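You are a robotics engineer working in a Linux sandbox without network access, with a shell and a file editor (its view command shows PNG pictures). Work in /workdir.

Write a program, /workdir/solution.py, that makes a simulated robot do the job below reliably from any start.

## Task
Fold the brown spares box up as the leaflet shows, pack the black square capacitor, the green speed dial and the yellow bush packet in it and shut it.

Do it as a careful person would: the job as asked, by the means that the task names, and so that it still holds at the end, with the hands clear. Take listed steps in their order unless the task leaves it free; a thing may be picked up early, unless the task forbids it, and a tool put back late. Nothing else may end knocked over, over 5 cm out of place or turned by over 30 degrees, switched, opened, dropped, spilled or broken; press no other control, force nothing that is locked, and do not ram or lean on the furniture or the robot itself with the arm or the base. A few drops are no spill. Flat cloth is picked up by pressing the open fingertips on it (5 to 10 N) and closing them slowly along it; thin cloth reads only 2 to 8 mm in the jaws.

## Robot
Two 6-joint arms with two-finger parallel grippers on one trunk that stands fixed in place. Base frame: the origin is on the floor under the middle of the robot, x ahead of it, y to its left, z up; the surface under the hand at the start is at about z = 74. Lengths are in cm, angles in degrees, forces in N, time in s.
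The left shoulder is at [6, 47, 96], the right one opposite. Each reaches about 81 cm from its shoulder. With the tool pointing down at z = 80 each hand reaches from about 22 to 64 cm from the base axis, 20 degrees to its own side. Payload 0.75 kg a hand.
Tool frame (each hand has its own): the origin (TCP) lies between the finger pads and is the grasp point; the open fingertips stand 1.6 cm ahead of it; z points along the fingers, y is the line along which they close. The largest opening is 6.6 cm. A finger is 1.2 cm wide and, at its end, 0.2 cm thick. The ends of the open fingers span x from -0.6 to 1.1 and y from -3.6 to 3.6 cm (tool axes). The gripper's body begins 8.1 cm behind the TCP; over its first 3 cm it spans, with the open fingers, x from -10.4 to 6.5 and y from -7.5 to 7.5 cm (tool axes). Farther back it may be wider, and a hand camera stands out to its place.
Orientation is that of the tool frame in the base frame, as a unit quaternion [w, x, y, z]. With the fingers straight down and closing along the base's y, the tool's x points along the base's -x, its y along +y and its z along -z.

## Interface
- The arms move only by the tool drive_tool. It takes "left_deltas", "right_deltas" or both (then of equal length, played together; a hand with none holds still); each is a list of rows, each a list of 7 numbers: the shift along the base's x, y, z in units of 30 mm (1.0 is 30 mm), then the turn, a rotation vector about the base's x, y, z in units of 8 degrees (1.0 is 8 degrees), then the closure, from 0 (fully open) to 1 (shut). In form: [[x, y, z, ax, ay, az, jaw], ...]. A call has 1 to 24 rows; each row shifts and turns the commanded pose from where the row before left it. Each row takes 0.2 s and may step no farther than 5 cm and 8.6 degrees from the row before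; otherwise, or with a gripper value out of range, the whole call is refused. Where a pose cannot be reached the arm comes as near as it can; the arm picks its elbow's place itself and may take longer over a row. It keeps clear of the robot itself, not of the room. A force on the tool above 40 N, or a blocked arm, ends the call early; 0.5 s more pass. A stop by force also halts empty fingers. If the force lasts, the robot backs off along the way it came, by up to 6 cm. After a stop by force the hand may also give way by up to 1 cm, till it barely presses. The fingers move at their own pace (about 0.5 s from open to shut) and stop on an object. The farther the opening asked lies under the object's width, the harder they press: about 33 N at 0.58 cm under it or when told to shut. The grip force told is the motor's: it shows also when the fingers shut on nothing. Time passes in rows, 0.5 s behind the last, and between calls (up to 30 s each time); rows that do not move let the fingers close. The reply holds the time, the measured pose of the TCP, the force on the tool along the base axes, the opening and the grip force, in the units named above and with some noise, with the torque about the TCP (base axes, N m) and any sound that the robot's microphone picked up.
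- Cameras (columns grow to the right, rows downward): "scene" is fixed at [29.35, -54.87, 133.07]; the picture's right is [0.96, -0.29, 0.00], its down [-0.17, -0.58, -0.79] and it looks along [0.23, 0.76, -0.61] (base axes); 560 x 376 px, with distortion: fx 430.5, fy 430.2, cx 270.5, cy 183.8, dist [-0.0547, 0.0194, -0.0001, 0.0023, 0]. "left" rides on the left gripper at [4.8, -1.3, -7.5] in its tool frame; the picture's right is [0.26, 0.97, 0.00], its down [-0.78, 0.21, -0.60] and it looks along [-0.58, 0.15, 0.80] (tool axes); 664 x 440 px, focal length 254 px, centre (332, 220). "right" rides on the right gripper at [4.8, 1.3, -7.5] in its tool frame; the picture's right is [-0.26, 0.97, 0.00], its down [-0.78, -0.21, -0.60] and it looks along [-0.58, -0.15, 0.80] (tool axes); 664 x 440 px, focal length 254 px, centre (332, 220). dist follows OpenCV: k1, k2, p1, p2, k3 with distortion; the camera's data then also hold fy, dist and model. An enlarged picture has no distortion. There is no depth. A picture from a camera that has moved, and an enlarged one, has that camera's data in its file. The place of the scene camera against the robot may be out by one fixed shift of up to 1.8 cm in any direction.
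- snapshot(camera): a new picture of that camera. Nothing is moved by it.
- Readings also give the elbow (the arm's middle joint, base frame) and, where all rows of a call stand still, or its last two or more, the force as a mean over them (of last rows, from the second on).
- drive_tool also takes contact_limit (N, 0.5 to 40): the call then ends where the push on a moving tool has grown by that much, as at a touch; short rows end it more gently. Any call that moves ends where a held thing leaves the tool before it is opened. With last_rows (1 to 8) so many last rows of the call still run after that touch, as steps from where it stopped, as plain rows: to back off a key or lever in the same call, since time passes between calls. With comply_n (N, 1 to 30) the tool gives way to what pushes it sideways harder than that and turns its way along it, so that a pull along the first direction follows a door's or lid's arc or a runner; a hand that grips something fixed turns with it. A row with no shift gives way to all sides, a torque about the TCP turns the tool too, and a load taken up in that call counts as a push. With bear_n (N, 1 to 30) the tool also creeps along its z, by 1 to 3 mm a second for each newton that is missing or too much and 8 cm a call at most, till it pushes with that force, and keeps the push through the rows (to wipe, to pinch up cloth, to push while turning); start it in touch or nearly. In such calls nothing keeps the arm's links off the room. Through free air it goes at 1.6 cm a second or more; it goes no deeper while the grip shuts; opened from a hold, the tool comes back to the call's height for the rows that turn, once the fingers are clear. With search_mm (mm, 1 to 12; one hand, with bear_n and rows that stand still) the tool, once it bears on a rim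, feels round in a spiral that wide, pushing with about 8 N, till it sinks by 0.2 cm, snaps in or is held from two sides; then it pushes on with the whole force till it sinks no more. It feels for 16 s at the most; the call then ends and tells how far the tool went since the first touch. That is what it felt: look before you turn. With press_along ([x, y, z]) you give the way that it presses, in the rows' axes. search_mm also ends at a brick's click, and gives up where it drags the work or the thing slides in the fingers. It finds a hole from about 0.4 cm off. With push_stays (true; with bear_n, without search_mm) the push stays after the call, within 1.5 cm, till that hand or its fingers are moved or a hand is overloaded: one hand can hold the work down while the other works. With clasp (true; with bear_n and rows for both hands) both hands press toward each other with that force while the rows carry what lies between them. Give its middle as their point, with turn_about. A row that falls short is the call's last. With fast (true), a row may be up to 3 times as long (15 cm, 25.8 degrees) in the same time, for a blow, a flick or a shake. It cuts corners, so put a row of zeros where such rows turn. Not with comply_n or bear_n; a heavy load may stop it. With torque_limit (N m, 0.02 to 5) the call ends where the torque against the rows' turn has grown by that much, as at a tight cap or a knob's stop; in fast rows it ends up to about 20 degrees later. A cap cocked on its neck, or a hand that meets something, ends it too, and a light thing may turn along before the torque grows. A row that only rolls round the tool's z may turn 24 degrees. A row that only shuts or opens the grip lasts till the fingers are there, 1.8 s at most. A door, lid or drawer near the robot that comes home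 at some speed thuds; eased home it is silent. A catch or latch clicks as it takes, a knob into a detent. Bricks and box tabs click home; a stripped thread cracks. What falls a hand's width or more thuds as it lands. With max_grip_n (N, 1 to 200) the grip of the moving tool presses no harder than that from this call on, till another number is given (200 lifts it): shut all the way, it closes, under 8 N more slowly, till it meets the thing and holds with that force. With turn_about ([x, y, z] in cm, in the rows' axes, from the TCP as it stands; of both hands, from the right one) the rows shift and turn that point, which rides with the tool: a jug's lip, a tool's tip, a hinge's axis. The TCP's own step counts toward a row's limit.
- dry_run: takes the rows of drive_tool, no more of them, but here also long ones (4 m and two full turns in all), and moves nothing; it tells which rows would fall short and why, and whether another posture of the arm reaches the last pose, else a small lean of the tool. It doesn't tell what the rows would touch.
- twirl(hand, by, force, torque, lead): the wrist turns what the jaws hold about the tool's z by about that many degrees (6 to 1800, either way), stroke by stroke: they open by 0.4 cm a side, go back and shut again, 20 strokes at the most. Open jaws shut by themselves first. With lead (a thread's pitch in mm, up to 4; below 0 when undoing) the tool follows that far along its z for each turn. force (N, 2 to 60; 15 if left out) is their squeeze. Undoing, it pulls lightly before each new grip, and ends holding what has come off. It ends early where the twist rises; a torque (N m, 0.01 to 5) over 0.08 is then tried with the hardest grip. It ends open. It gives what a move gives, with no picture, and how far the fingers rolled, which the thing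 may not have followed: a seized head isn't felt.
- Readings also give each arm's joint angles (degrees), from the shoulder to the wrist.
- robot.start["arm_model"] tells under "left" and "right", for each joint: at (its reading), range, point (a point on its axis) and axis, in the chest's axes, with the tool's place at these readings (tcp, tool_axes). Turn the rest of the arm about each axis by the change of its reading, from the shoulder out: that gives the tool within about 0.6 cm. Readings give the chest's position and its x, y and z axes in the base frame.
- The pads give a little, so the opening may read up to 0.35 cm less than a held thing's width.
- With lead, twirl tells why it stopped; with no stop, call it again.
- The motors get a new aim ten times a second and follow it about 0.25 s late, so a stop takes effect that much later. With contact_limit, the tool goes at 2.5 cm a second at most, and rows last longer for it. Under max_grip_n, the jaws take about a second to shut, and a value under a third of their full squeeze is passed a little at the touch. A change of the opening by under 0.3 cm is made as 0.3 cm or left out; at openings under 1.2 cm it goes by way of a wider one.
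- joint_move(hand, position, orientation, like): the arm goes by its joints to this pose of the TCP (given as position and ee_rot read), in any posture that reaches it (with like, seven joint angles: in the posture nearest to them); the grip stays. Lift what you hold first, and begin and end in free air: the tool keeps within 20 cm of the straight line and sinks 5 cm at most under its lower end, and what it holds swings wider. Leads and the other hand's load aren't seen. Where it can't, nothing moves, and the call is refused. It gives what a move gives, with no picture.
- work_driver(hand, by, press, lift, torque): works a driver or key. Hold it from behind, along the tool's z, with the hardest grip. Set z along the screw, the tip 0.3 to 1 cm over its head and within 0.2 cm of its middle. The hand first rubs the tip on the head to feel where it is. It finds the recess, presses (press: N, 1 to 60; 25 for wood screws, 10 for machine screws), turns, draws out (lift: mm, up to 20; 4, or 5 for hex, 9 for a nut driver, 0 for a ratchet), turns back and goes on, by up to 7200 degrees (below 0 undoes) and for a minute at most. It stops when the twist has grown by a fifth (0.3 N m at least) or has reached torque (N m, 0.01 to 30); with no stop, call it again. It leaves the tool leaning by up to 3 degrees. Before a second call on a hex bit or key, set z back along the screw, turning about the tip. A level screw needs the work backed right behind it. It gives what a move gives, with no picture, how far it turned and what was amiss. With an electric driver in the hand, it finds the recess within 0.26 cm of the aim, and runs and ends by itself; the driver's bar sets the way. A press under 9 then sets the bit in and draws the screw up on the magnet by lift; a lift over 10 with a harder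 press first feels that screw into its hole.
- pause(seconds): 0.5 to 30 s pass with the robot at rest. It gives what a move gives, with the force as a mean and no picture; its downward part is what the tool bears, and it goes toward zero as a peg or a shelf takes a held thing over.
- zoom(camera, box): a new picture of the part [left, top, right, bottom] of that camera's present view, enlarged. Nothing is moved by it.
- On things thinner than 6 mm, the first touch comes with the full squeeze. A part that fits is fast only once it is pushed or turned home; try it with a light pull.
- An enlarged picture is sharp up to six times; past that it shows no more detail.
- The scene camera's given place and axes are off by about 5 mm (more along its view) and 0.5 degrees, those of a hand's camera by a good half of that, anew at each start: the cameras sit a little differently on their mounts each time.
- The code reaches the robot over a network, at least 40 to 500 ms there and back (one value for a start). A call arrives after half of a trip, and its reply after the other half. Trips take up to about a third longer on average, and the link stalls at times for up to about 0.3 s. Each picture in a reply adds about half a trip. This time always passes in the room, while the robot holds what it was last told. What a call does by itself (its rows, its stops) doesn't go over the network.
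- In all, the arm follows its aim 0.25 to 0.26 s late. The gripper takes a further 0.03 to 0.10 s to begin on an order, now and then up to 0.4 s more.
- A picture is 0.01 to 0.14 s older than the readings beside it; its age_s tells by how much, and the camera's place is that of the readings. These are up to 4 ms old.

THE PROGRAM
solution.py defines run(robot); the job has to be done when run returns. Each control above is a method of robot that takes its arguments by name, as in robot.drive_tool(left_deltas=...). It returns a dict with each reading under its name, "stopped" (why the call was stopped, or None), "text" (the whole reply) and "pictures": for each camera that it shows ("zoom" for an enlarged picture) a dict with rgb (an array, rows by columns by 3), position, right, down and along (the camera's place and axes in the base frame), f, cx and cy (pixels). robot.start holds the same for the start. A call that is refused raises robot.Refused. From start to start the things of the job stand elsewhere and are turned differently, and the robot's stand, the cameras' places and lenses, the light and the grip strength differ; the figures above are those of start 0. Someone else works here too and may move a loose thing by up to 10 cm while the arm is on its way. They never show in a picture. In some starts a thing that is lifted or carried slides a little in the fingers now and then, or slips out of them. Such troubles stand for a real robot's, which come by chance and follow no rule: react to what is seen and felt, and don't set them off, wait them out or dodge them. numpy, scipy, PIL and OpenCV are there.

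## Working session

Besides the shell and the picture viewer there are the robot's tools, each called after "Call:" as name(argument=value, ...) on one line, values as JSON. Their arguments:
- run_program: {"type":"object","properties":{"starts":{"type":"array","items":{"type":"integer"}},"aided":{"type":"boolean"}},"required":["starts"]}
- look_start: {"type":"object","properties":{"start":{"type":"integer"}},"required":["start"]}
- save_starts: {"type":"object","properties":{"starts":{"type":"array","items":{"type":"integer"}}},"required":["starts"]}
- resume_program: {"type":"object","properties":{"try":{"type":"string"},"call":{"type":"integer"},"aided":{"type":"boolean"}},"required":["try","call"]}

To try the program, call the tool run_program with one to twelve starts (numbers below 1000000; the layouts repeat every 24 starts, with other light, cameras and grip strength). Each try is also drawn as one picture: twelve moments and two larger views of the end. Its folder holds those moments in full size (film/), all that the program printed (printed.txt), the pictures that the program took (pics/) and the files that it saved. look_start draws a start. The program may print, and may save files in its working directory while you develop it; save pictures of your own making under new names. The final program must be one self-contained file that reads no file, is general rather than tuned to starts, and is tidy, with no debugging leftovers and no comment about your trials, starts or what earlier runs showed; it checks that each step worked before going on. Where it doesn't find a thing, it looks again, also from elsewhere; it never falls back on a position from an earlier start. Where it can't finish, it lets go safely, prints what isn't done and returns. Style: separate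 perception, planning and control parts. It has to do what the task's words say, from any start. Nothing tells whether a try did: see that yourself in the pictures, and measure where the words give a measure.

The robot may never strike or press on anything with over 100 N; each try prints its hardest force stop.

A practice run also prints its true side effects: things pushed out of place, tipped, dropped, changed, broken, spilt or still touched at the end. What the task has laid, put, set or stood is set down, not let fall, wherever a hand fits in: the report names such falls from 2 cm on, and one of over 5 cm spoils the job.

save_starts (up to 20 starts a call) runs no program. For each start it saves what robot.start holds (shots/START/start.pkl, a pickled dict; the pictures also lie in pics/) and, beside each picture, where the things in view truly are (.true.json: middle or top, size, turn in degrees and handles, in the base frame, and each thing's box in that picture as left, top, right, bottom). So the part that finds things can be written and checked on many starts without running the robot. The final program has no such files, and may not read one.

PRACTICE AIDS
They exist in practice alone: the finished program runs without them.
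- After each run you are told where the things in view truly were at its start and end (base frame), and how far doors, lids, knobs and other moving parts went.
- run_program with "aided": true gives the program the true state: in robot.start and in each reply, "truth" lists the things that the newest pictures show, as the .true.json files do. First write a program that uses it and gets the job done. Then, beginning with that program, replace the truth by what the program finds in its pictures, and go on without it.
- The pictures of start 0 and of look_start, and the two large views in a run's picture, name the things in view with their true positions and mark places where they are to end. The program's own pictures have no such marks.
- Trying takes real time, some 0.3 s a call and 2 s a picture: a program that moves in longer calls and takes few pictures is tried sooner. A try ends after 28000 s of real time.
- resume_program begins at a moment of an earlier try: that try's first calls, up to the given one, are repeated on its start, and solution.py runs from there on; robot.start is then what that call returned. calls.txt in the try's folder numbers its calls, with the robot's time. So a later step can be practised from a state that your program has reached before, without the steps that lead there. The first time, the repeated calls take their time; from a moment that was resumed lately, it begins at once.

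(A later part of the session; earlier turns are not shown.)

```bash
cd /workdir/dev; sed -n 1830,2080p ../solution.py
```

```text
            expected, item = item, find_item([self.eyes.take(take.side)], item, self.box, item.place, 12)
            if item is None and self.missed != expected.name:
                self.missed = expected.name
                raise Trouble('it is not where it was')
            item, self.missed = item or expected, None
            if np.linalg.norm(item.place - expected.place) < 1.5 and abs(wrap(2 * (item.yaw - expected.yaw))) < 30:
                break
        arm, step = self.arms[take.side], take.steps[0]
        point = step.point + item.place - expected.place
        hands.move(arm, Step(width=step.width))
        self.alight({take: point})
        point[2] = arm.tip[2] + (1.1 if item.foot else 0.3)
        hands.back_off({arm: UP * 1.5})
        hands.settle({arm: point}, 0.2)
        take.ready = replace(take.ready, width=0.0)
        return take, put

    def set_down(self, stance):
        """Lowers what the hand holds till it rests, and lets go."""
        arm = self.arms[stance.side]
        if arm.opening > EMPTY:
            self.alight({stance: stance.steps[0].point + UP * 0.8})
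        width = min(OPEN, arm.opening + 1.5)
        self.hands.move(arm, Step(width=width, rows=3), Step(rows=3), max_grip_n=200)
        self.rise(arm)

    def pack(self, item):
        """Carries the item into the box. What cannot be taken there is put back."""
        take, put = self.reach_for(item)
        arm = self.arms[take.side]
        try:
            self.hands.move(arm, Step(width=0.0), Step(rows=8), max_grip_n=item.squeeze)
            self.hands.move(arm, Step(vec(*arm.target[:2], CLEAR_Z + 1)), pace=1.2)
            if arm.opening > EMPTY:
                self.travel(put)
                self.glance((put,))
            self.set_down(put)
        except Trouble:
            if arm.width == 0 and arm.opening > EMPTY:
                self.rise(arm)
                self.travel(take)
                self.set_down(take)
            raise

    def lift_lid(self):
        """Draws the lid up by its flap, so that it stays far enough off the table for a finger to get under it."""
        hands = self.hands
        worker, holder = self.arrange(LID_WORK, plan_lift)
        arm, held = self.begin(worker, holder, 18)
        self.descend({worker: worker.steps[0].point})
        steps = [replace(step, width=0.0) for step in worker.steps]
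        hands.move(arm, Step(width=0.0, rows=8), Step(rows=3))
        hands.follow({arm: steps[1:]}, 0.8)
        hands.wait(8)
        hands.move(arm, *steps[-2:2:-1], Step(width=4.0, rows=5), pace=0.8)
        hands.back_off({arm: -arm.axes[:, 2] * 5})
        self.box = self.box.folded({'back': 22})
        self.rise(held)

    def shut(self):
        """Swings the lid over, tucks its flap in behind the front wall, and presses it home."""
        hands = self.hands
        worker, holder = self.arrange(LID_WORK, plan_shut)
        arm, helper = self.begin(worker, holder, 18)
        self.descend({worker: worker.steps[0].point})
        hands.follow({arm: worker.steps[1:-1]}, 0.9)
        hands.settle({arm: worker.steps[-2].point}, 0.3)
        hands.back_off({helper: UP * 1.2})
        hands.move(helper, Step(helper.tip - helper.axes[:, 2] * 5), Step(self.box.at(-10, -14, 12)))
        self.box = self.box.folded({'back': 90, 'lid': HALF_SHUT})
        peek = plan_peek(self.box, self.box.at(0, -2, 7), worker)
        self.travel(peek)
        self.glance((peek,), {'lid': (44, 65)})
        tucker, offset = plan_tuck(self.box), lid_angle(self.box, arm.tip) - self.box.angles['lid']
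        lid = lambda: lid_angle(self.box, arm.tip) - offset
        closing = lambda angles: (straddling(self.box, angle + offset, worker.finger) for angle in angles)
        self.travel(tucker)
        hands.settle({helper: tucker.steps[0].point})
        hands.follow({helper: tucker.steps[1:-1]}, 0.5)
        angles = np.arange(lid() + 4, 100, 4)
        free = takewhile(lambda _: lid() < 77 and np.linalg.norm(arm.force) < 20, angles)
        hands.follow({arm: closing(free), helper: (Step(tucking(self.box, lid() + 4)) for _ in angles)}, 0.5)
        hands.move(helper, Step(helper.target - self.box.axes @ Y * 4 + UP * 3), pace=1)
        hands.follow({arm: closing((85, 88))}, 0.5)
        self.box = self.box.folded({'lid': 86, 'flap': 94})
        self.press_lid()
        hands.back_off({arm: -arm.axes[:, 2] * 6})

    def press_lid(self):
        stance = plan_lid_press(self.box)
        self.travel(stance)
        arm, = self.descend({stance: stance.steps[0].point})
        self.hands.move(arm, stance.steps[1], pace=0.5)
        self.hands.land([arm], 5)
        self.hands.wait(12)
        self.pressed_home = arm.tip[2] < TABLE_Z + 6.5
        self.rise(arm)

    def recover(self):
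        """Lets go of whatever the hands touch, and lifts them."""
        low = [arm for arm in self.arms.values() if arm.tip[2] < CLEAR_Z + 9]
        for arm in low:
            arm.width = min(OPEN, arm.opening + 1.5)
            with suppress(Trouble):
                self.hands.play({arm: [arm.row()] * 5}, max_grip_n=200)
        for arm in low:
            for count, shift in enumerate((UP * 1.5, -arm.axes[:, 2] * 4, UP * 3, UP * 3, UP * 3, UP * 3)):
                if count < 3 or arm.tip[2] < CLEAR_Z:
                    with suppress(Trouble):
                        self.hands.withdraw(arm, shift)


@dataclass
class Task:
    """A step of the job: how to tell that it is done, how to make an attempt, and how the creases may lie after one."""
    what: str
    done: Callable
    attempt: Callable
    guesses: tuple = ({},)
    tries: int = 8


class Job(Skills):
    """The order of the work. Each step is tried, looked at, and tried again if it has not worked."""

    def ensure(self, task):
        for count in range(task.tries):
            if task.done():
                return
            try:
                task.attempt(count)
            except Trouble as trouble:
                print(f'While trying to {task.what}: {trouble}')
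                self.recover()
            self.look(task.guesses)
        if not task.done():
            raise Trouble(f'could not {task.what}')

    def find_box(self):
        for guess in ((38, 10), (36, 24), (44, 0), (48, 14)):
            self.box = Box(*guess, 0)
            views = self.views_from(plan_look(self.box, (0, 6), 42))
            box = self.eyes.discover(views, self.box)
            if box is not None:
                self.box = box
                for pair in plan_calibration(box):
                    views += self.views_from(pair)
                box = self.eyes.calibrate(views, box)
            if box is not None:
                self.box = box
                return self.look()
        raise Trouble('the flat box is not to be seen')

    def folding(self, name, least, attempt, unsure, what=None):
        return Task(what or f'fold the {name}', lambda: self.box.angles[name] >= least, attempt, (unsure,))

    def side_task(self, name, spot):
        ears = {ear: (-48, 12) for ear in EARS if PANELS[ear][0] == name}
        return self.folding(name, 74, lambda _: self.fold(name, spot, 152 + 5 * self.creased[name], 10), {name: (0, 110)} | ears)

    def ear_task(self, name):
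        return self.folding(name, 80, lambda _: self.fold_ear(name, EARS[name] + 10 * min(self.creased[name], 2)), {name: (-20, 124)})

    def wing_task(self, name):
        return self.folding(name, 87, lambda _: self.fold(name, LID_WORK, 170, 1 + 4 * self.creased[name]), {name: (0, 115)})

    def flap_task(self):
        return self.folding('flap', 55, lambda _: self.fold('flap', LID_WORK, 128 + 5 * min(self.creased['flap'], 2)),
                            {'flap': (0, 90)} | BACK_EARS)

    def item_task(self, item):
        def packed():
            found = self.seek(item)
            return found is not None and self.box.covers(found.place, 1)

        def attempt(count):
            if item.name not in self.items:
                self.carry(PACKING + Y * 12 * (count % 2))
            elif not count and not self.box.is_near(*PACKING, 15):
                self.carry(PACKING)
            else:
                self.pack(self.items[item.name])
        return Task(f'pack the {item.name}', packed, attempt)

    def stand_sides(self, *wanted):
        """Nudges each side wall once for each of these angles that it falls short of."""
        for name, (count, least) in product(SIDES, enumerate(wanted)):
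            if self.box.angles[name] < least:
                self.nudge(name, 97 + 6 * count)
                self.look()

    def raise_front(self, _):
        self.stand_sides(82, 82)
        self.pull()

    def lock_front(self, _):
        self.stand_sides(89, 85)
        self.roll()

    def raise_back(self, count):
        """An ear that stands out over the back wall would hold it down."""
        self.ensure(self.flap_task())
        for name in BACK_EARS:
            if self.box.angles[name] < 86 + 4 * min(count, 2):
                self.fold_ear(name, 112)
                self.look((BACK_EARS,))
        self.lift_lid()

    def is_raised(self):
        return self.box.angles['back'] >= 13

    def is_shut(self):
        return self.pressed_home and self.box.angles['back'] > 80 and self.box.angles['back'] + self.box.angles['lid'] > 175

    def close_lid(self, count):
        if self.box.angles['back'] > 80 and self.box.angles['lid'] > 74:
            self.press_lid()
        elif self.is_raised():
            self.shut()
        else:
            self.raise_back(count)

    def tasks(self):
        return [self.side_task('far side', FAR_WORK),
                self.folding('inner', 10, lambda _: self.fold('inner', FAR_WORK), {'inner': (0, 60)}, 'lift the inner wall'),
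                self.side_task('near side', WALL_WORK),
                *map(self.ear_task, EARS),
                self.folding('front', 35, self.raise_front, {'front': (0, 80), 'inner': (0, 70)}, 'raise the front wall'),
                Task('lock the front wall', lambda: self.locked, self.lock_front, WALL_STATES),
                *map(self.item_task, ITEMS),
                *map(self.wing_task, ('far wing', 'near wing')),
                self.flap_task(),
                Task('raise the lid', self.is_raised, self.raise_back, RAISED_STATES),
                Task('shut the lid', self.is_shut, self.close_lid, LID_STATES)]


def run(robot):
    job = Job(robot)
    left = job.tasks()
    try:
        job.find_box()
        while left:
            job.ensure(left[0])
            left.pop(0)
        print('The box is folded, packed and shut.')
    except (Trouble, robot.Refused) as trouble:
        job.recover()
        print(f'Stopped: {trouble}. Not done: {", ".join(task.what for task in left)}.')
```

Call:
run_program(starts=[151,152,153,154,155,156,157,158,159,160,161,162])

```text
start 151: the program ran to its end; ended at 1398 s after 901 calls; force stops 0; side effects: none; picture: runs/096_start151/film.png
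truly, at the start (base frame, cm): brown spares box middle [39.9, 8.8, 74.1], turned 38.0 degrees; black square capacitor middle [59.2, 18.9, 74.9], turned 4.0 degrees; brown spares box inside top [39.8, 8.9, 74.3], turned 38.0 degrees; green speed dial middle [61.7, -8.3, 74.9], turned 129.0 degrees; yellow bush packet middle [50.8, 27.4, 74.9], turned -132.0 degrees; brown spares box left front ear middle [38.2, -6.3, 74.1], turned to -0.0 degrees (shut 90.0, open 0.0); brown spares box left side middle [31.5, 2.1, 74.1], turned to -0.0 degrees (shut 90.0, open 0.0); brown spares box right back ear middle [41.7, 23.9, 74.1], turned to 0.0 degrees (shut 90.0, open 0.0); brown spares box right lid wing middle [34.2, 31.7, 74.1], turned to 0.0 degrees (shut 90.0, open 0.0); brown spares box front wall middle [46.7, 0.3, 74.1], turned to -0.0 degrees (shut 90.0, open 0.0); brown spares box back wall middle [33.2, 17.3, 74.1], turned to -0.0 degrees (shut 90.0, open 0.0); brown spares box wall top middle [48.5, -2.0, 74.1], turned to -0.0 degrees (shut 90.0, open 0.0); brown spares box lid middle [26.8, 25.3, 74.1], turned to -0.0 degrees (shut 90.0, open 0.0); brown spares box inner wall middle [50.4, -4.3, 74.1], turned to -0.0 degrees (shut 90.0, open 0.0); brown spares box right side middle [48.4, 15.5, 74.1], turned to -0.0 degrees (shut 90.0, open 0.0); brown spares box left back ear middle [24.8, 10.5, 74.1], turned to 0.0 degrees (shut 90.0, open 0.0)
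truly, at the end (base frame, cm): brown spares box inside top [41.3, -4.6, 74.3], turned 2.0 degrees; brown spares box wall top middle [41.6, -12.6, 79.5], turned to 79.1 degrees (shut 90.0, open 0.0); brown spares box lid middle [41.3, -4.1, 79.1], turned to 94.7 degrees (shut 90.0, open 0.0); brown spares box inner wall middle [41.5, -12.2, 77.0], turned to 100.0 degrees (shut 90.0, open 0.0); brown spares box left lid wing middle [33.8, -4.5, 77.1], turned to 95.0 degrees (shut 90.0, open 0.0); brown spares box front wall middle [41.6, -12.9, 76.8], turned to 89.6 degrees (shut 90.0, open 0.0); brown spares box left side middle [33.3, -5.0, 76.8], turned to 91.4 degrees (shut 90.0, open 0.0); brown spares box lid flap middle [41.5, -11.8, 76.6], turned to 85.1 degrees (shut 90.0, open 0.0); brown spares box back wall middle [41.1, 3.5, 76.8], turned to 87.8 degrees (shut 90.0, open 0.0); brown spares box right side middle [49.5, -4.5, 76.8], turned to 89.7 degrees (shut 90.0, open 0.0); small folded blue t-shirt middle [40.0, -32.0, 77.1], turned -89.0 degrees; small folded grey t-shirt middle [40.3, -31.6, 75.0], turned -91.0 degrees; leaflet middle [74.8, 18.6, 87.3], turned -92.0 degrees
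truly, parts that move: brown spares box left front ear turns from 90 (shut) to 0 (open) degrees: -0 at the start, -47.6 to 148.4 on the way, 89.6 at the end; brown spares box left side turns from 90 (shut) to 0 (open) degrees: -0 at the start, -0 to 151.6 on the way, 91.4 at the end; brown spares box right back ear turns from 90 (shut) to 0 (open) degrees: 0 at the start, -27.9 to 154 on the way, 89.5 at the end; brown spares box right lid wing turns from 90 (shut) to 0 (open) degrees: 0 at the start, 0 to 172 on the way, 96.4 at the end; brown spares box front wall turns from 90 (shut) to 0 (open) degrees: -0 at the start, -0 to 90.5 on the way, 89.6 at the end; brown spares box back wall turns from 90 (shut) to 0 (open) degrees: -0 at the start, -1.4 to 90.5 on the way, 87.8 at the end; brown spares box wall top turns from 90 (shut) to 0 (open) degrees: -0 at the start, -2.1 to 80.6 on the way, 79.1 at the end; brown spares box lid turns from 90 (shut) to 0 (open) degrees: -0 at the start, -0.4 to 94.7 on the way, 94.7 at the end
The box is folded, packed and shut.

start 152: the program ran to its end; ended at 1598 s after 949 calls; force stops 0; side effects: none; picture: runs/096_start152/film.png
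truly, at the start (base frame, cm): brown spares box middle [44.5, 16.8, 74.1], turned -15.0 degrees; black square capacitor middle [68.1, 24.9, 74.9], turned -136.0 degrees; brown spares box inside top [44.5, 17.0, 74.3], turned -15.0 degrees; green speed dial middle [56.9, -9.8, 74.9], turned 122.0 degrees; yellow bush packet middle [62.9, 12.2, 74.9], turned 49.0 degrees; long spacer middle [41.8, 51.5, 78.6], turned 90.0 degrees; brown spares box left lid wing middle [40.7, 40.1, 74.1], turned to 0.0 degrees (shut 90.0, open 0.0); brown spares box lid middle [50.0, 37.2, 74.1], turned to 0.0 degrees (shut 90.0, open 0.0); brown spares box left back ear middle [36.9, 30.0, 74.1], turned to 0.0 degrees (shut 90.0, open 0.0); long spacer middle [41.8, 56.5, 78.6], turned 90.0 degrees; brown spares box back wall middle [47.3, 27.3, 74.1], turned to -0.0 degrees (shut 90.0, open 0.0); brown spares box inner wall middle [40.1, 0.7, 74.1], turned to -0.0 degrees (shut 90.0, open 0.0); brass thumb nut middle [36.8, 51.5, 75.5], turned 90.0 degrees; brown spares box lid flap middle [52.6, 46.7, 74.1], turned to 0.0 degrees (shut 90.0, open 0.0); brown spares box wall top middle [40.9, 3.5, 74.1], turned to -0.0 degrees (shut 90.0, open 0.0); brown spares box front wall middle [41.6, 6.4, 74.1], turned to -0.0 degrees (shut 90.0, open 0.0)
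truly, at the end (base frame, cm): brown spares box middle [40.1, -5.1, 74.1], turned -1.0 degrees; brown spares box inside top [40.1, -4.9, 74.3], turned -1.0 degrees; brown spares box wall top middle [40.0, -12.9, 79.5], turned to 80.4 degrees (shut 90.0, open 0.0); brown spares box lid middle [40.1, -4.4, 79.1], turned to 94.5 degrees (shut 90.0, open 0.0); brown spares box inner wall middle [40.0, -12.5, 76.9], turned to 98.7 degrees (shut 90.0, open 0.0); brown spares box front wall middle [40.0, -13.2, 76.8], turned to 89.6 degrees (shut 90.0, open 0.0); brown spares box left lid wing middle [32.6, -4.5, 77.1], turned to 94.7 degrees (shut 90.0, open 0.0); brown spares box lid flap middle [40.0, -12.1, 76.6], turned to 85.3 degrees (shut 90.0, open 0.0); brown spares box left side middle [32.0, -4.9, 76.8], turned to 91.4 degrees (shut 90.0, open 0.0); brown spares box back wall middle [40.3, 3.2, 76.8], turned to 87.8 degrees (shut 90.0, open 0.0); brown spares box right side middle [48.3, -5.2, 76.8], turned to 89.7 degrees (shut 90.0, open 0.0); small folded blue t-shirt middle [45.0, -37.0, 77.1], turned -89.0 degrees; small folded grey t-shirt middle [45.3, -36.5, 75.0], turned -91.0 degrees
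truly, parts that move: brown spares box left lid wing turns from 90 (shut) to 0 (open) degrees: 0 at the start, 0 to 170.7 on the way, 94.7 at the end; brown spares box lid turns from 90 (shut) to 0 (open) degrees: 0 at the start, -0.4 to 94.5 on the way, 94.5 at the end; brown spares box left back ear turns from 90 (shut) to 0 (open) degrees: 0 at the start, -57.8 to 154.2 on the way, 89.9 at the end; brown spares box back wall turns from 90 (shut) to 0 (open) degrees: -0 at the start, -1.5 to 90.5 on the way, 87.8 at the end; brown spares box inner wall turns from 90 (shut) to 0 (open) degrees: -0 at the start, -0 to 137.3 on the way, 98.7 at the end; brown spares box lid flap turns from 90 (shut) to 0 (open) degrees: 0 at the start, 0 to 145.1 on the way, 85.3 at the end; brown spares box wall top turns from 90 (shut) to 0 (open) degrees: -0 at the start, -1.6 to 80.7 on the way, 80.4 at the end; brown spares box front wall turns from 90 (shut) to 0 (open) degrees: -0 at the start, -0 to 90.6 on the way, 89.6 at the end
The box is folded, packed and shut.

start 153: the program ran to its end; ended at 1412 s after 908 calls; force stops 0; side effects: none; picture: runs/096_start153/film.png
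truly, at the start (base frame, cm): brown spares box middle [41.0, 11.5, 74.1], turned 18.0 degrees; black square capacitor middle [57.9, 25.3, 74.9], turned -60.0 degrees; brown spares box inside top [41.0, 11.6, 74.3], turned 18.0 degrees; green speed dial middle [62.0, 13.5, 74.9], turned 118.0 degrees; yellow bush packet middle [59.8, -6.4, 74.9], turned 172.0 degrees; brown spares box right lid wing middle [43.5, 34.9, 74.1], turned to 0.0 degrees (shut 90.0, open 0.0); brown spares box right back ear middle [47.9, 25.1, 74.1], turned to 0.0 degrees (shut 90.0, open 0.0); brown spares box lid middle [34.4, 31.5, 74.1], turned to 0.0 degrees (shut 90.0, open 0.0); brown spares box back wall middle [37.6, 21.7, 74.1], turned to -0.0 degrees (shut 90.0, open 0.0); brown spares box left front ear middle [34.2, -2.1, 74.1], turned to -0.0 degrees (shut 90.0, open 0.0); brown spares box wall top middle [45.4, -1.7, 74.1], turned to -0.0 degrees (shut 90.0, open 0.0); brown spares box lid flap middle [31.3, 40.9, 74.1], turned to 0.0 degrees (shut 90.0, open 0.0); brown spares box front wall middle [44.4, 1.2, 74.1], turned to -0.0 degrees (shut 90.0, open 0.0); brown spares box inner wall middle [46.3, -4.4, 74.1], turned to -0.0 degrees (shut 90.0, open 0.0); brown spares box left lid wing middle [25.0, 28.8, 74.1], turned to 0.0 degrees (shut 90.0, open 0.0); brown spares box left side middle [30.8, 8.1, 74.1], turned to -0.0 degrees (shut 90.0, open 0.0)
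truly, at the end (base frame, cm): brown spares box middle [41.5, -5.1, 74.1], turned 2.0 degrees; brown spares box wall top middle [41.7, -13.0, 79.5], turned to 79.5 degrees (shut 90.0, open 0.0); brown spares box lid middle [41.4, -4.4, 79.3], turned to 93.4 degrees (shut 90.0, open 0.0); brown spares box left lid wing middle [33.9, -4.9, 77.3], turned to 94.1 degrees (shut 90.0, open 0.0); brown spares box lid flap middle [41.7, -12.1, 77.0], turned to 86.4 degrees (shut 90.0, open 0.0); brown spares box inner wall middle [41.7, -12.6, 77.0], turned to 99.6 degrees (shut 90.0, open 0.0); brown spares box left side middle [33.4, -5.4, 76.8], turned to 91.4 degrees (shut 90.0, open 0.0); brown spares box front wall middle [41.7, -13.3, 76.8], turned to 89.6 degrees (shut 90.0, open 0.0); brown spares box back wall middle [41.2, 3.1, 76.8], turned to 87.7 degrees (shut 90.0, open 0.0); brown spares box right side middle [49.6, -4.9, 76.8], turned to 89.7 degrees (shut 90.0, open 0.0); small folded blue t-shirt middle [40.0, -32.0, 77.1], turned -89.0 degrees; small folded grey t-shirt middle [40.3, -31.6, 75.0], turned -91.0 degrees; leaflet middle [77.7, 14.0, 87.3], turned -90.0 degrees
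truly, parts that move: brown spares box right lid wing turns from 90 (shut) to 0 (open) degrees: 0 at the start, 0 to 172 on the way, 95.3 at the end; brown spares box right back ear turns from 90 (shut) to 0 (open) degrees: 0 at the start, -23.5 to 155.3 on the way, 89.5 at the end; brown spares box lid turns from 90 (shut) to 0 (open) degrees: 0 at the start, -0.4 to 94.6 on the way, 93.4 at the end; brown spares box back wall turns from 90 (shut) to 0 (open) degrees: -0 at the start, -1.1 to 90.5 on the way, 87.7 at the end; brown spares box left front ear turns from 90 (shut) to 0 (open) degrees: -0 at the start, -47.9 to 153.6 on the way, 89.6 at the end; brown spares box wall top turns from 90 (shut) to 0 (open) degrees: -0 at the start, -2.6 to 79.7 on the way, 79.5 at the end; brown spares box lid flap turns from 90 (shut) to 0 (open) degrees: 0 at the start, 0 to 139.7 on the way, 86.4 at the end; brown spares box front wall turns from 90 (shut) to 0 (open) degrees: -0 at the start, -0 to 90.5 on the way, 89.6 at the end
The box is folded, packed and shut.

start 154: the program ran to its end; ended at 1136 s after 651 calls; force stops 0; side effects: none; picture: runs/096_start154/film.png
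truly, at the start (base frame, cm): brown spares box middle [41.6, 16.0, 74.1], turned -23.0 degrees; black square capacitor middle [64.7, 25.6, 74.9], turned 84.0 degrees; brown spares box inside top [41.7, 16.2, 74.3], turned -23.0 degrees; green speed dial middle [61.8, 10.0, 74.9], turned -155.0 degrees; yellow bush packet middle [63.3, -2.4, 74.9], turned 51.0 degrees; brown spares box inner wall middle [35.1, 0.6, 74.1], turned to -0.0 degrees (shut 90.0, open 0.0); brown spares box wall top middle [36.2, 3.3, 74.1], turned to -0.0 degrees (shut 90.0, open 0.0); brown spares box front wall middle [37.4, 6.0, 74.1], turned to -0.0 degrees (shut 90.0, open 0.0); brown spares box left side middle [31.7, 20.2, 74.1], turned to -0.0 degrees (shut 90.0, open 0.0); brown spares box right front ear middle [47.4, 1.9, 74.1], turned to -0.0 degrees (shut 90.0, open 0.0); brown spares box left back ear middle [35.9, 30.1, 74.1], turned to 0.0 degrees (shut 90.0, open 0.0); brown spares box left front ear middle [27.5, 10.3, 74.1], turned to -0.0 degrees (shut 90.0, open 0.0); brown spares box back wall middle [45.8, 26.0, 74.1], turned to -0.0 degrees (shut 90.0, open 0.0); brown spares box left lid wing middle [41.0, 39.6, 74.1], turned to 0.0 degrees (shut 90.0, open 0.0); brown spares box right side middle [51.6, 11.8, 74.1], turned to -0.0 degrees (shut 90.0, open 0.0); brown spares box lid middle [49.9, 35.5, 74.1], turned to 0.0 degrees (shut 90.0, open 0.0)
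truly, at the end (base frame, cm): brown spares box middle [35.1, -3.9, 74.1], turned 0.0 degrees; black square capacitor middle [37.7, 0.4, 75.2], turned 99.0 degrees; brown spares box inside top [35.1, -3.7, 74.3], turned 0.0 degrees; green speed dial middle [38.6, -6.8, 75.2], turned 178.0 degrees; yellow bush packet middle [63.7, -0.7, 74.9], turned 49.0 degrees; brown spares box wall top middle [35.1, -11.8, 79.5], turned to 80.6 degrees (shut 90.0, open 0.0); brown spares box left front ear middle [29.9, -11.7, 76.8], turned to 89.6 degrees (shut 90.0, open 0.0); brown spares box inner wall middle [35.1, -11.4, 76.9], turned to 98.5 degrees (shut 90.0, open 0.0); brown spares box front wall middle [35.1, -12.1, 76.8], turned to 89.5 degrees (shut 90.0, open 0.0); brown spares box left side middle [27.0, -3.9, 76.8], turned to 89.9 degrees (shut 90.0, open 0.0); brown spares box right back ear middle [40.4, 4.0, 76.9], turned to 87.8 degrees (shut 90.0, open 0.0); brown spares box left back ear middle [29.9, 4.1, 76.8], turned to 87.2 degrees (shut 90.0, open 0.0); brown spares box lid middle [35.2, 17.2, 74.1], turned to -0.0 degrees (shut 90.0, open 0.0); brown spares box back wall middle [35.1, 6.9, 74.1], turned to 0.0 degrees (shut 90.0, open 0.0); brown spares box right lid wing middle [44.9, 17.5, 74.2], turned to 0.1 degrees (shut 90.0, open 0.0); brown spares box left lid wing middle [25.4, 17.6, 74.2], turned to 0.0 degrees (shut 90.0, open 0.0)
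truly, parts that move: brown spares box inner wall turns from 90 (shut) to 0 (open) degrees: -0 at the start, -0 to 132.3 on the way, 98.5 at the end; brown spares box wall top turns from 90 (shut) to 0 (open) degrees: -0 at the start, -1.6 to 80.7 on the way, 80.6 at the end; brown spares box front wall turns from 90 (shut) to 0 (open) degrees: -0 at the start, -0 to 90.5 on the way, 89.5 at the end; brown spares box left side turns from 90 (shut) to 0 (open) degrees: -0 at the start, -0 to 147.3 on the way, 89.9 at the end; brown spares box right front ear turns from 90 (shut) to 0 (open) degrees: -0 at the start, -28.2 to 141.3 on the way, 89.6 at the end; brown spares box left back ear turns from 90 (shut) to 0 (open) degrees: 0 at the start, -29.8 to 150.8 on the way, 87.2 at the end; brown spares box left front ear turns from 90 (shut) to 0 (open) degrees: -0 at the start, -29.9 to 150.7 on the way, 89.6 at the end; brown spares box back wall turns from 90 (shut) to 0 (open) degrees: -0 at the start, -1.4 to -0 on the way, 0 at the end
While trying to pack the yellow bush packet: no hand can get at the yellow bush packet
While trying to pack the yellow bush packet: no hand can get at the yellow bush packet
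While trying to pack the yellow bush packet: no hand can get at the yellow bush packet
While trying to pack the yellow bush packet: no hand can get at the yellow bush packet
While trying to pack the yellow bush packet: no hand can get at the yellow bush packet
While trying to pack the yellow bush packet: no hand can get at the yellow bush packet
While trying to pack the yellow bush packet: no hand can get at the yellow bush packet
Stopped: could not pack the yellow bush packet. Not done: pack the yellow bush packet, fold the far wing, fold the near wing, fold the flap, raise the lid, shut the lid.

start 155: the program ran to its end; ended at 1909 s after 1284 calls; force stops 8, the hardest at 40 N; side effects: none; picture: runs/096_start155/film.png
truly, at the start (base frame, cm): brown spares box middle [38.8, 7.9, 74.1], turned 12.0 degrees; black square capacitor middle [61.2, 13.5, 74.9], turned 157.0 degrees; brown spares box inside top [38.7, 8.0, 74.3], turned 12.0 degrees; green speed dial middle [62.4, 24.7, 74.9], turned -31.0 degrees; yellow bush packet middle [59.1, -3.0, 74.9], turned 77.0 degrees; brown spares box lid middle [34.4, 28.5, 74.1], turned to 0.0 degrees (shut 90.0, open 0.0); brown spares box right lid wing middle [43.8, 30.9, 74.1], turned to 0.0 degrees (shut 90.0, open 0.0); brown spares box lid flap middle [32.3, 38.2, 74.1], turned to 0.0 degrees (shut 90.0, open 0.0); brown spares box left front ear middle [30.4, -4.9, 74.1], turned to -0.0 degrees (shut 90.0, open 0.0); brown spares box front wall middle [41.0, -2.7, 74.1], turned to -0.0 degrees (shut 90.0, open 0.0); brown spares box wall top middle [41.6, -5.6, 74.1], turned to -0.0 degrees (shut 90.0, open 0.0); brown spares box inner wall middle [42.2, -8.5, 74.1],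 turned to -0.0 degrees (shut 90.0, open 0.0); brown spares box back wall middle [36.5, 18.5, 74.1], turned to -0.0 degrees (shut 90.0, open 0.0); brown spares box right back ear middle [47.1, 20.6, 74.1], turned to 0.0 degrees (shut 90.0, open 0.0); long spacer middle [41.8, 51.5, 78.6], turned 90.0 degrees; brown spares box left lid wing middle [24.8, 26.9, 74.1], turned to 0.0 degrees (shut 90.0, open 0.0)
truly, at the end (base frame, cm): brown spares box middle [40.5, 12.4, 74.2], turned -4.0 degrees; black square capacitor middle [61.2, 13.5, 74.9], turned 157.0 degrees; brown spares box inside top [40.5, 12.5, 74.3], turned -4.0 degrees; green speed dial middle [62.4, 24.7, 74.9], turned -31.0 degrees; yellow bush packet middle [59.1, -3.0, 74.9], turned 77.0 degrees; brown spares box inner wall middle [39.8, 1.4, 81.6], turned to 40.2 degrees (shut 90.0, open 0.0); brown spares box wall top middle [39.8, 1.0, 78.8], turned to 9.4 degrees (shut 90.0, open 0.0); brown spares box left front ear middle [34.7, 5.1, 76.9], turned to 93.3 degrees (shut 90.0, open 0.0); brown spares box right back ear middle [47.2, 20.2, 77.6], turned to 81.3 degrees (shut 90.0, open 0.0); brown spares box front wall middle [39.9, 2.7, 76.3], turned to 53.9 degrees (shut 90.0, open 0.0); brown spares box left back ear middle [35.8, 20.7, 76.9], turned to 86.9 degrees (shut 90.0, open 0.0); brown spares box left side middle [32.3, 12.9, 76.8], turned to 88.5 degrees (shut 90.0, open 0.0); brown spares box right front ear middle [46.1, 3.8, 77.6], turned to 83.1 degrees (shut 90.0, open 0.0); brown spares box back wall middle [41.2, 23.2, 74.2], turned to 0.0 degrees (shut 90.0, open 0.0); brown spares box lid middle [41.9, 33.5, 74.1], turned to -0.0 degrees (shut 90.0, open 0.0); brown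 spares box right lid wing middle [51.7, 33.1, 74.2], turned to 0.9 degrees (shut 90.0, open 0.0)
truly, parts that move: brown spares box lid turns from 90 (shut) to 0 (open) degrees: 0 at the start, -0.2 to 0.7 on the way, -0 at the end; brown spares box right lid wing turns from 90 (shut) to 0 (open) degrees: 0 at the start, 0 to 1.1 on the way, 0.9 at the end; brown spares box lid flap turns from 90 (shut) to 0 (open) degrees: 0 at the start, 0 to 0 on the way, -0 at the end; brown spares box left front ear turns from 90 (shut) to 0 (open) degrees: -0 at the start, -36.8 to 157.3 on the way, 93.3 at the end; brown spares box front wall turns from 90 (shut) to 0 (open) degrees: -0 at the start, -0 to 95.1 on the way, 53.9 at the end; brown spares box wall top turns from 90 (shut) to 0 (open) degrees: -0 at the start, -1.6 to 22.7 on the way, 9.4 at the end; brown spares box inner wall turns from 90 (shut) to 0 (open) degrees: -0 at the start, -0 to 74.4 on the way, 40.2 at the end; brown spares box back wall turns from 90 (shut) to 0 (open) degrees: -0 at the start, -1.1 to 3 on the way, 0 at the end
While trying to fold the far front ear: the right hand cannot reach [48.5  5.1 76.3]
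While trying to lock the front wall: stopped in row 4 (right hand): the force on the tool passed its limit at 40 N (the readings are from after the stop); the commanded pose is now the measured one
While trying to lock the front wall: stopped in row 3 (right hand): the force on the tool passed its limit at 40 N (the readings are from after the stop); the commanded pose is now the measured one
While trying to lock the front wall: stopped in row 2 (right hand): the force on the tool passed its limit at 40 N (the readings are from after the stop); the commanded pose is now the measured one
While trying to lock the front wall: stopped in row 2 (right hand): the force on the tool passed its limit at 40 N (the readings are from after the stop); the commanded pose is now the measured one
While trying to lock the front wall: stopped in row 2 (right hand): the force on the tool passed its limit at 40 N (the readings are from after the stop); the commanded pose is now the measured one
While trying to lock the front wall: stopped in row 3 (right hand): the force on the tool passed its limit at 40 N (the readings are from after the stop); the commanded pose is now the measured one
While trying to lock the front wall: stopped in row 3 (right hand): the force on the tool passed its limit at 40 N (the readings are from after the stop); the commanded pose is now the measured one
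While trying to lock the front wall: stopped in row 4 (right hand): the force on the tool passed its limit at 40 N (the readings are from after the stop); the commanded pose is now the measured one
Stopped: could not lock the front wall. Not done: lock the front wall, pack the black square capacitor, pack the green speed dial, pack the yellow bush packet, fold the far wing, fold the near wing, fold the flap, raise the lid, shut the lid.

start 156: the program ran to its end; ended at 1637 s after 944 calls; force stops 0; side effects: none; picture: runs/096_start156/film.png
truly, at the start (base frame, cm): brown spares box middle [39.7, 0.5, 74.1], turned 10.0 degrees; black square capacitor middle [53.6, 21.4, 74.9], turned 83.0 degrees; brown spares box inside top [39.7, 0.7, 74.3], turned 10.0 degrees; green speed dial middle [59.1, 0.8, 74.9], turned -56.0 degrees; yellow bush packet middle [60.5, 26.8, 74.9], turned -5.0 degrees; brown spares box lid flap middle [34.5, 31.1, 74.1], turned to 0.0 degrees (shut 90.0, open 0.0); brown spares box right lid wing middle [45.7, 23.3, 74.1], turned to 0.0 degrees (shut 90.0, open 0.0); brown spares box left front ear middle [30.9, -11.9, 74.1], turned to -0.0 degrees (shut 90.0, open 0.0); brown spares box lid middle [36.2, 21.4, 74.1], turned to 0.0 degrees (shut 90.0, open 0.0); brown spares box left side middle [29.1, -1.3, 74.1], turned to -0.0 degrees (shut 90.0, open 0.0); long spacer middle [36.8, 56.5, 78.6], turned 90.0 degrees; brown spares box front wall middle [41.6, -10.1, 74.1], turned to -0.0 degrees (shut 90.0, open 0.0); brown spares box wall top middle [42.1, -13.1, 74.1], turned to -0.0 degrees (shut 90.0, open 0.0); brown spares box inner wall middle [42.5, -16.0, 74.1], turned to -0.0 degrees (shut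 90.0, open 0.0); brown spares box right back ear middle [48.6, 13.0, 74.1], turned to 0.0 degrees (shut 90.0, open 0.0); brown spares box left back ear middle [27.3, 9.3, 74.1], turned to 0.0 degrees (shut 90.0, open 0.0)
truly, at the end (base frame, cm): brown spares box middle [40.2, -3.9, 74.1], turned -7.0 degrees; brown spares box inside top [40.3, -3.8, 74.3], turned -7.0 degrees; brown spares box wall top middle [39.3, -11.7, 79.5], turned to 80.0 degrees (shut 90.0, open 0.0); brown spares box lid middle [40.3, -3.2, 79.1], turned to 94.6 degrees (shut 90.0, open 0.0); brown spares box inner wall middle [39.4, -11.4, 77.0], turned to 99.1 degrees (shut 90.0, open 0.0); brown spares box front wall middle [39.3, -12.1, 76.8], turned to 89.6 degrees (shut 90.0, open 0.0); brown spares box lid flap middle [39.4, -10.9, 76.6], turned to 85.2 degrees (shut 90.0, open 0.0); brown spares box left lid wing middle [32.9, -2.6, 77.1], turned to 95.7 degrees (shut 90.0, open 0.0); brown spares box left side middle [32.2, -3.0, 76.8], turned to 91.4 degrees (shut 90.0, open 0.0); brown spares box back wall middle [41.2, 4.3, 76.8], turned to 87.8 degrees (shut 90.0, open 0.0); brown spares box right side middle [48.4, -4.9, 76.8], turned to 89.7 degrees (shut 90.0, open 0.0); small folded blue t-shirt middle [40.0, -32.0, 77.1], turned -89.0 degrees; small folded grey t-shirt middle [40.3, -31.5, 75.0], turned -91.0 degrees; leaflet middle [78.0, 10.1, 87.3], turned -89.0 degrees
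truly, parts that move: brown spares box lid flap turns from 90 (shut) to 0 (open) degrees: 0 at the start, 0 to 137.3 on the way, 85.2 at the end; brown spares box right lid wing turns from 90 (shut) to 0 (open) degrees: 0 at the start, 0 to 172 on the way, 96.3 at the end; brown spares box left front ear turns from 90 (shut) to 0 (open) degrees: -0 at the start, -46.1 to 151.3 on the way, 89.6 at the end; brown spares box lid turns from 90 (shut) to 0 (open) degrees: 0 at the start, -0.4 to 94.6 on the way, 94.6 at the end; brown spares box left side turns from 90 (shut) to 0 (open) degrees: -0 at the start, -0 to 151.2 on the way, 91.4 at the end; brown spares box front wall turns from 90 (shut) to 0 (open) degrees: -0 at the start, -0 to 90.5 on the way, 89.6 at the end; brown spares box wall top turns from 90 (shut) to 0 (open) degrees: -0 at the start, -2.5 to 80.4 on the way, 80 at the end; brown spares box inner wall turns from 90 (shut) to 0 (open) degrees: -0 at the start, -0 to 127.7 on the way, 99.1 at the end
The box is folded, packed and shut.

start 157: the program ran to its end; ended at 1422 s after 867 calls; force stops 0; side effects: none; picture: runs/096_start157/film.png
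truly, at the start (base frame, cm): brown spares box middle [38.4, 10.4, 74.1], turned -6.0 degrees; black square capacitor middle [58.1, 14.9, 74.9], turned -168.0 degrees; brown spares box inside top [38.4, 10.6, 74.3], turned -6.0 degrees; green speed dial middle [56.4, -4.7, 74.9], turned 56.0 degrees; yellow bush packet middle [61.0, 5.1, 74.9], turned 3.0 degrees; brown spares box lid middle [40.7, 31.4, 74.1], turned to 0.0 degrees (shut 90.0, open 0.0); brown spares box right lid wing middle [50.4, 30.7, 74.1], turned to 0.0 degrees (shut 90.0, open 0.0); brown spares box lid flap middle [41.8, 41.2, 74.1], turned to 0.0 degrees (shut 90.0, open 0.0); brown spares box back wall middle [39.6, 21.2, 74.1], turned to -0.0 degrees (shut 90.0, open 0.0); brown spares box inner wall middle [36.5, -6.2, 74.1], turned to -0.0 degrees (shut 90.0, open 0.0); brown spares box right back ear middle [50.3, 19.9, 74.1], turned to 0.0 degrees (shut 90.0, open 0.0); brown spares box wall top middle [36.8, -3.3, 74.1], turned to -0.0 degrees (shut 90.0, open 0.0); brown spares box left lid wing middle [31.1, 32.8, 74.1], turned to 0.0 degrees (shut 90.0, open 0.0); brown spares box front wall middle [37.2, -0.3, 74.1], turned to -0.0 degrees (shut 90.0, open 0.0); brown spares box left front ear middle [26.4, 0.9, 74.1], turned to -0.0 degrees (shut 90.0, open 0.0); brown spares box left back ear middle [28.8, 22.3, 74.1], turned to 0.0 degrees (shut 90.0, open 0.0)
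truly, at the end (base frame, cm): brown spares box inside top [40.4, -4.6, 74.3], turned -3.0 degrees; brown spares box wall top middle [40.0, -12.6, 79.5], turned to 80.5 degrees (shut 90.0, open 0.0); brown spares box lid middle [40.4, -4.1, 79.1], turned to 94.7 degrees (shut 90.0, open 0.0); brown spares box inner wall middle [40.0, -12.3, 76.9], turned to 98.6 degrees (shut 90.0, open 0.0); brown spares box front wall middle [40.0, -13.0, 76.8], turned to 89.6 degrees (shut 90.0, open 0.0); brown spares box left lid wing middle [32.9, -4.0, 77.1], turned to 95.3 degrees (shut 90.0, open 0.0); brown spares box lid flap middle [40.1, -11.8, 76.6], turned to 85.1 degrees (shut 90.0, open 0.0); brown spares box left side middle [32.3, -4.4, 76.8], turned to 91.4 degrees (shut 90.0, open 0.0); brown spares box back wall middle [40.7, 3.5, 76.8], turned to 87.8 degrees (shut 90.0, open 0.0); brown spares box right side middle [48.5, -5.1, 76.8], turned to 89.7 degrees (shut 90.0, open 0.0); small folded blue t-shirt middle [40.0, -32.0, 77.1], turned -89.0 degrees; small folded grey t-shirt middle [40.3, -31.6, 75.0], turned -91.0 degrees; leaflet middle [78.1, 14.9, 87.3], turned -90.0 degrees
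truly, parts that move: brown spares box lid turns from 90 (shut) to 0 (open) degrees: 0 at the start, -0.5 to 94.7 on the way, 94.7 at the end; brown spares box right lid wing turns from 90 (shut) to 0 (open) degrees: 0 at the start, 0 to 172 on the way, 95.9 at the end; brown spares box lid flap turns from 90 (shut) to 0 (open) degrees: 0 at the start, 0 to 136.7 on the way, 85.1 at the end; brown spares box back wall turns from 90 (shut) to 0 (open) degrees: -0 at the start, -1.6 to 90.5 on the way, 87.8 at the end; brown spares box inner wall turns from 90 (shut) to 0 (open) degrees: -0 at the start, -0 to 137.2 on the way, 98.6 at the end; brown spares box right back ear turns from 90 (shut) to 0 (open) degrees: 0 at the start, -34 to 153.3 on the way, 89.5 at the end; brown spares box wall top turns from 90 (shut) to 0 (open) degrees: -0 at the start, -3 to 80.8 on the way, 80.5 at the end; brown spares box left lid wing turns from 90 (shut) to 0 (open) degrees: 0 at the start, 0 to 172 on the way, 95.3 at the end
The box is folded, packed and shut.

start 158: the program ran to its end; ended at 1668 s after 962 calls; force stops 0; side effects: none; picture: runs/096_start158/film.png
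truly, at the start (base frame, cm): brown spares box middle [36.4, 18.2, 74.1], turned 22.0 degrees; black square capacitor middle [58.2, 23.1, 74.9], turned 102.0 degrees; brown spares box inside top [36.4, 18.4, 74.3], turned 22.0 degrees; green speed dial middle [57.2, 8.2, 74.9], turned 21.0 degrees; yellow bush packet middle [57.8, 15.1, 74.9], turned 165.0 degrees; brown spares box left front ear middle [30.4, 4.3, 74.1], turned to -0.0 degrees (shut 90.0, open 0.0); brown spares box right back ear middle [42.5, 32.2, 74.1], turned to 0.0 degrees (shut 90.0, open 0.0); brown spares box wall top middle [41.6, 5.4, 74.1], turned to -0.0 degrees (shut 90.0, open 0.0); brown spares box right lid wing middle [37.5, 41.8, 74.1], turned to 0.0 degrees (shut 90.0, open 0.0); brown spares box left side middle [26.4, 14.2, 74.1], turned to -0.0 degrees (shut 90.0, open 0.0); brown spares box front wall middle [40.5, 8.2, 74.1], turned to -0.0 degrees (shut 90.0, open 0.0); brown spares box inner wall middle [42.7, 2.7, 74.1], turned to -0.0 degrees (shut 90.0, open 0.0); brown spares box lid middle [28.6, 37.9, 74.1], turned to -0.0 degrees (shut 90.0, open 0.0); brown spares box back wall middle [32.4, 28.3, 74.1], turned to -0.0 degrees (shut 90.0, open 0.0); brown spares box right side middle [46.5, 22.3, 74.1], turned to -0.0 degrees (shut 90.0, open 0.0); long spacer middle [36.8, 61.5, 78.6], turned 90.0 degrees
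truly, at the end (base frame, cm): brown spares box inside top [38.7, -5.8, 74.3], turned -1.0 degrees; brown spares box wall top middle [38.5, -13.8, 79.5], turned to 80.7 degrees (shut 90.0, open 0.0); brown spares box lid middle [38.7, -5.3, 79.1], turned to 93.8 degrees (shut 90.0, open 0.0); brown spares box inner wall middle [38.5, -13.4, 76.9], turned to 98.4 degrees (shut 90.0, open 0.0); brown spares box front wall middle [38.5, -14.1, 76.8], turned to 89.5 degrees (shut 90.0, open 0.0); brown spares box lid flap middle [38.5, -13.0, 76.6], turned to 86.2 degrees (shut 90.0, open 0.0); brown spares box left lid wing middle [31.2, -5.4, 77.1], turned to 95.1 degrees (shut 90.0, open 0.0); brown spares box left side middle [30.6, -5.7, 76.8], turned to 91.4 degrees (shut 90.0, open 0.0); brown spares box back wall middle [38.9, 2.3, 76.8], turned to 88.7 degrees (shut 90.0, open 0.0); small folded blue t-shirt middle [40.0, -27.0, 77.1], turned -89.0 degrees; brown spares box right side middle [46.8, -6.1, 76.8], turned to 89.6 degrees (shut 90.0, open 0.0); small folded grey t-shirt middle [40.3, -26.5, 75.0], turned -91.0 degrees; leaflet middle [74.6, 14.7, 87.3], turned -94.0 degrees
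truly, parts that move: brown spares box left front ear turns from 90 (shut) to 0 (open) degrees: -0 at the start, -29.8 to 151.7 on the way, 89.6 at the end; brown spares box right back ear turns from 90 (shut) to 0 (open) degrees: 0 at the start, -27.6 to 152.3 on the way, 89.5 at the end; brown spares box wall top turns from 90 (shut) to 0 (open) degrees: -0 at the start, -3 to 81.1 on the way, 80.7 at the end; brown spares box right lid wing turns from 90 (shut) to 0 (open) degrees: 0 at the start, 0 to 172 on the way, 96.4 at the end; brown spares box left side turns from 90 (shut) to 0 (open) degrees: -0 at the start, -0 to 147.3 on the way, 91.4 at the end; brown spares box front wall turns from 90 (shut) to 0 (open) degrees: -0 at the start, -0 to 90.5 on the way, 89.5 at the end; brown spares box inner wall turns from 90 (shut) to 0 (open) degrees: -0 at the start, -0 to 127.7 on the way, 98.4 at the end; brown spares box lid turns from 90 (shut) to 0 (open) degrees: -0 at the start, -0.6 to 93.8 on the way, 93.8 at the end
While trying to shut the lid: the box has moved
The box is folded, packed and shut.

start 159: the program ran to its end; ended at 1362 s after 853 calls; force stops 0; side effects: none; picture: runs/096_start159/film.png
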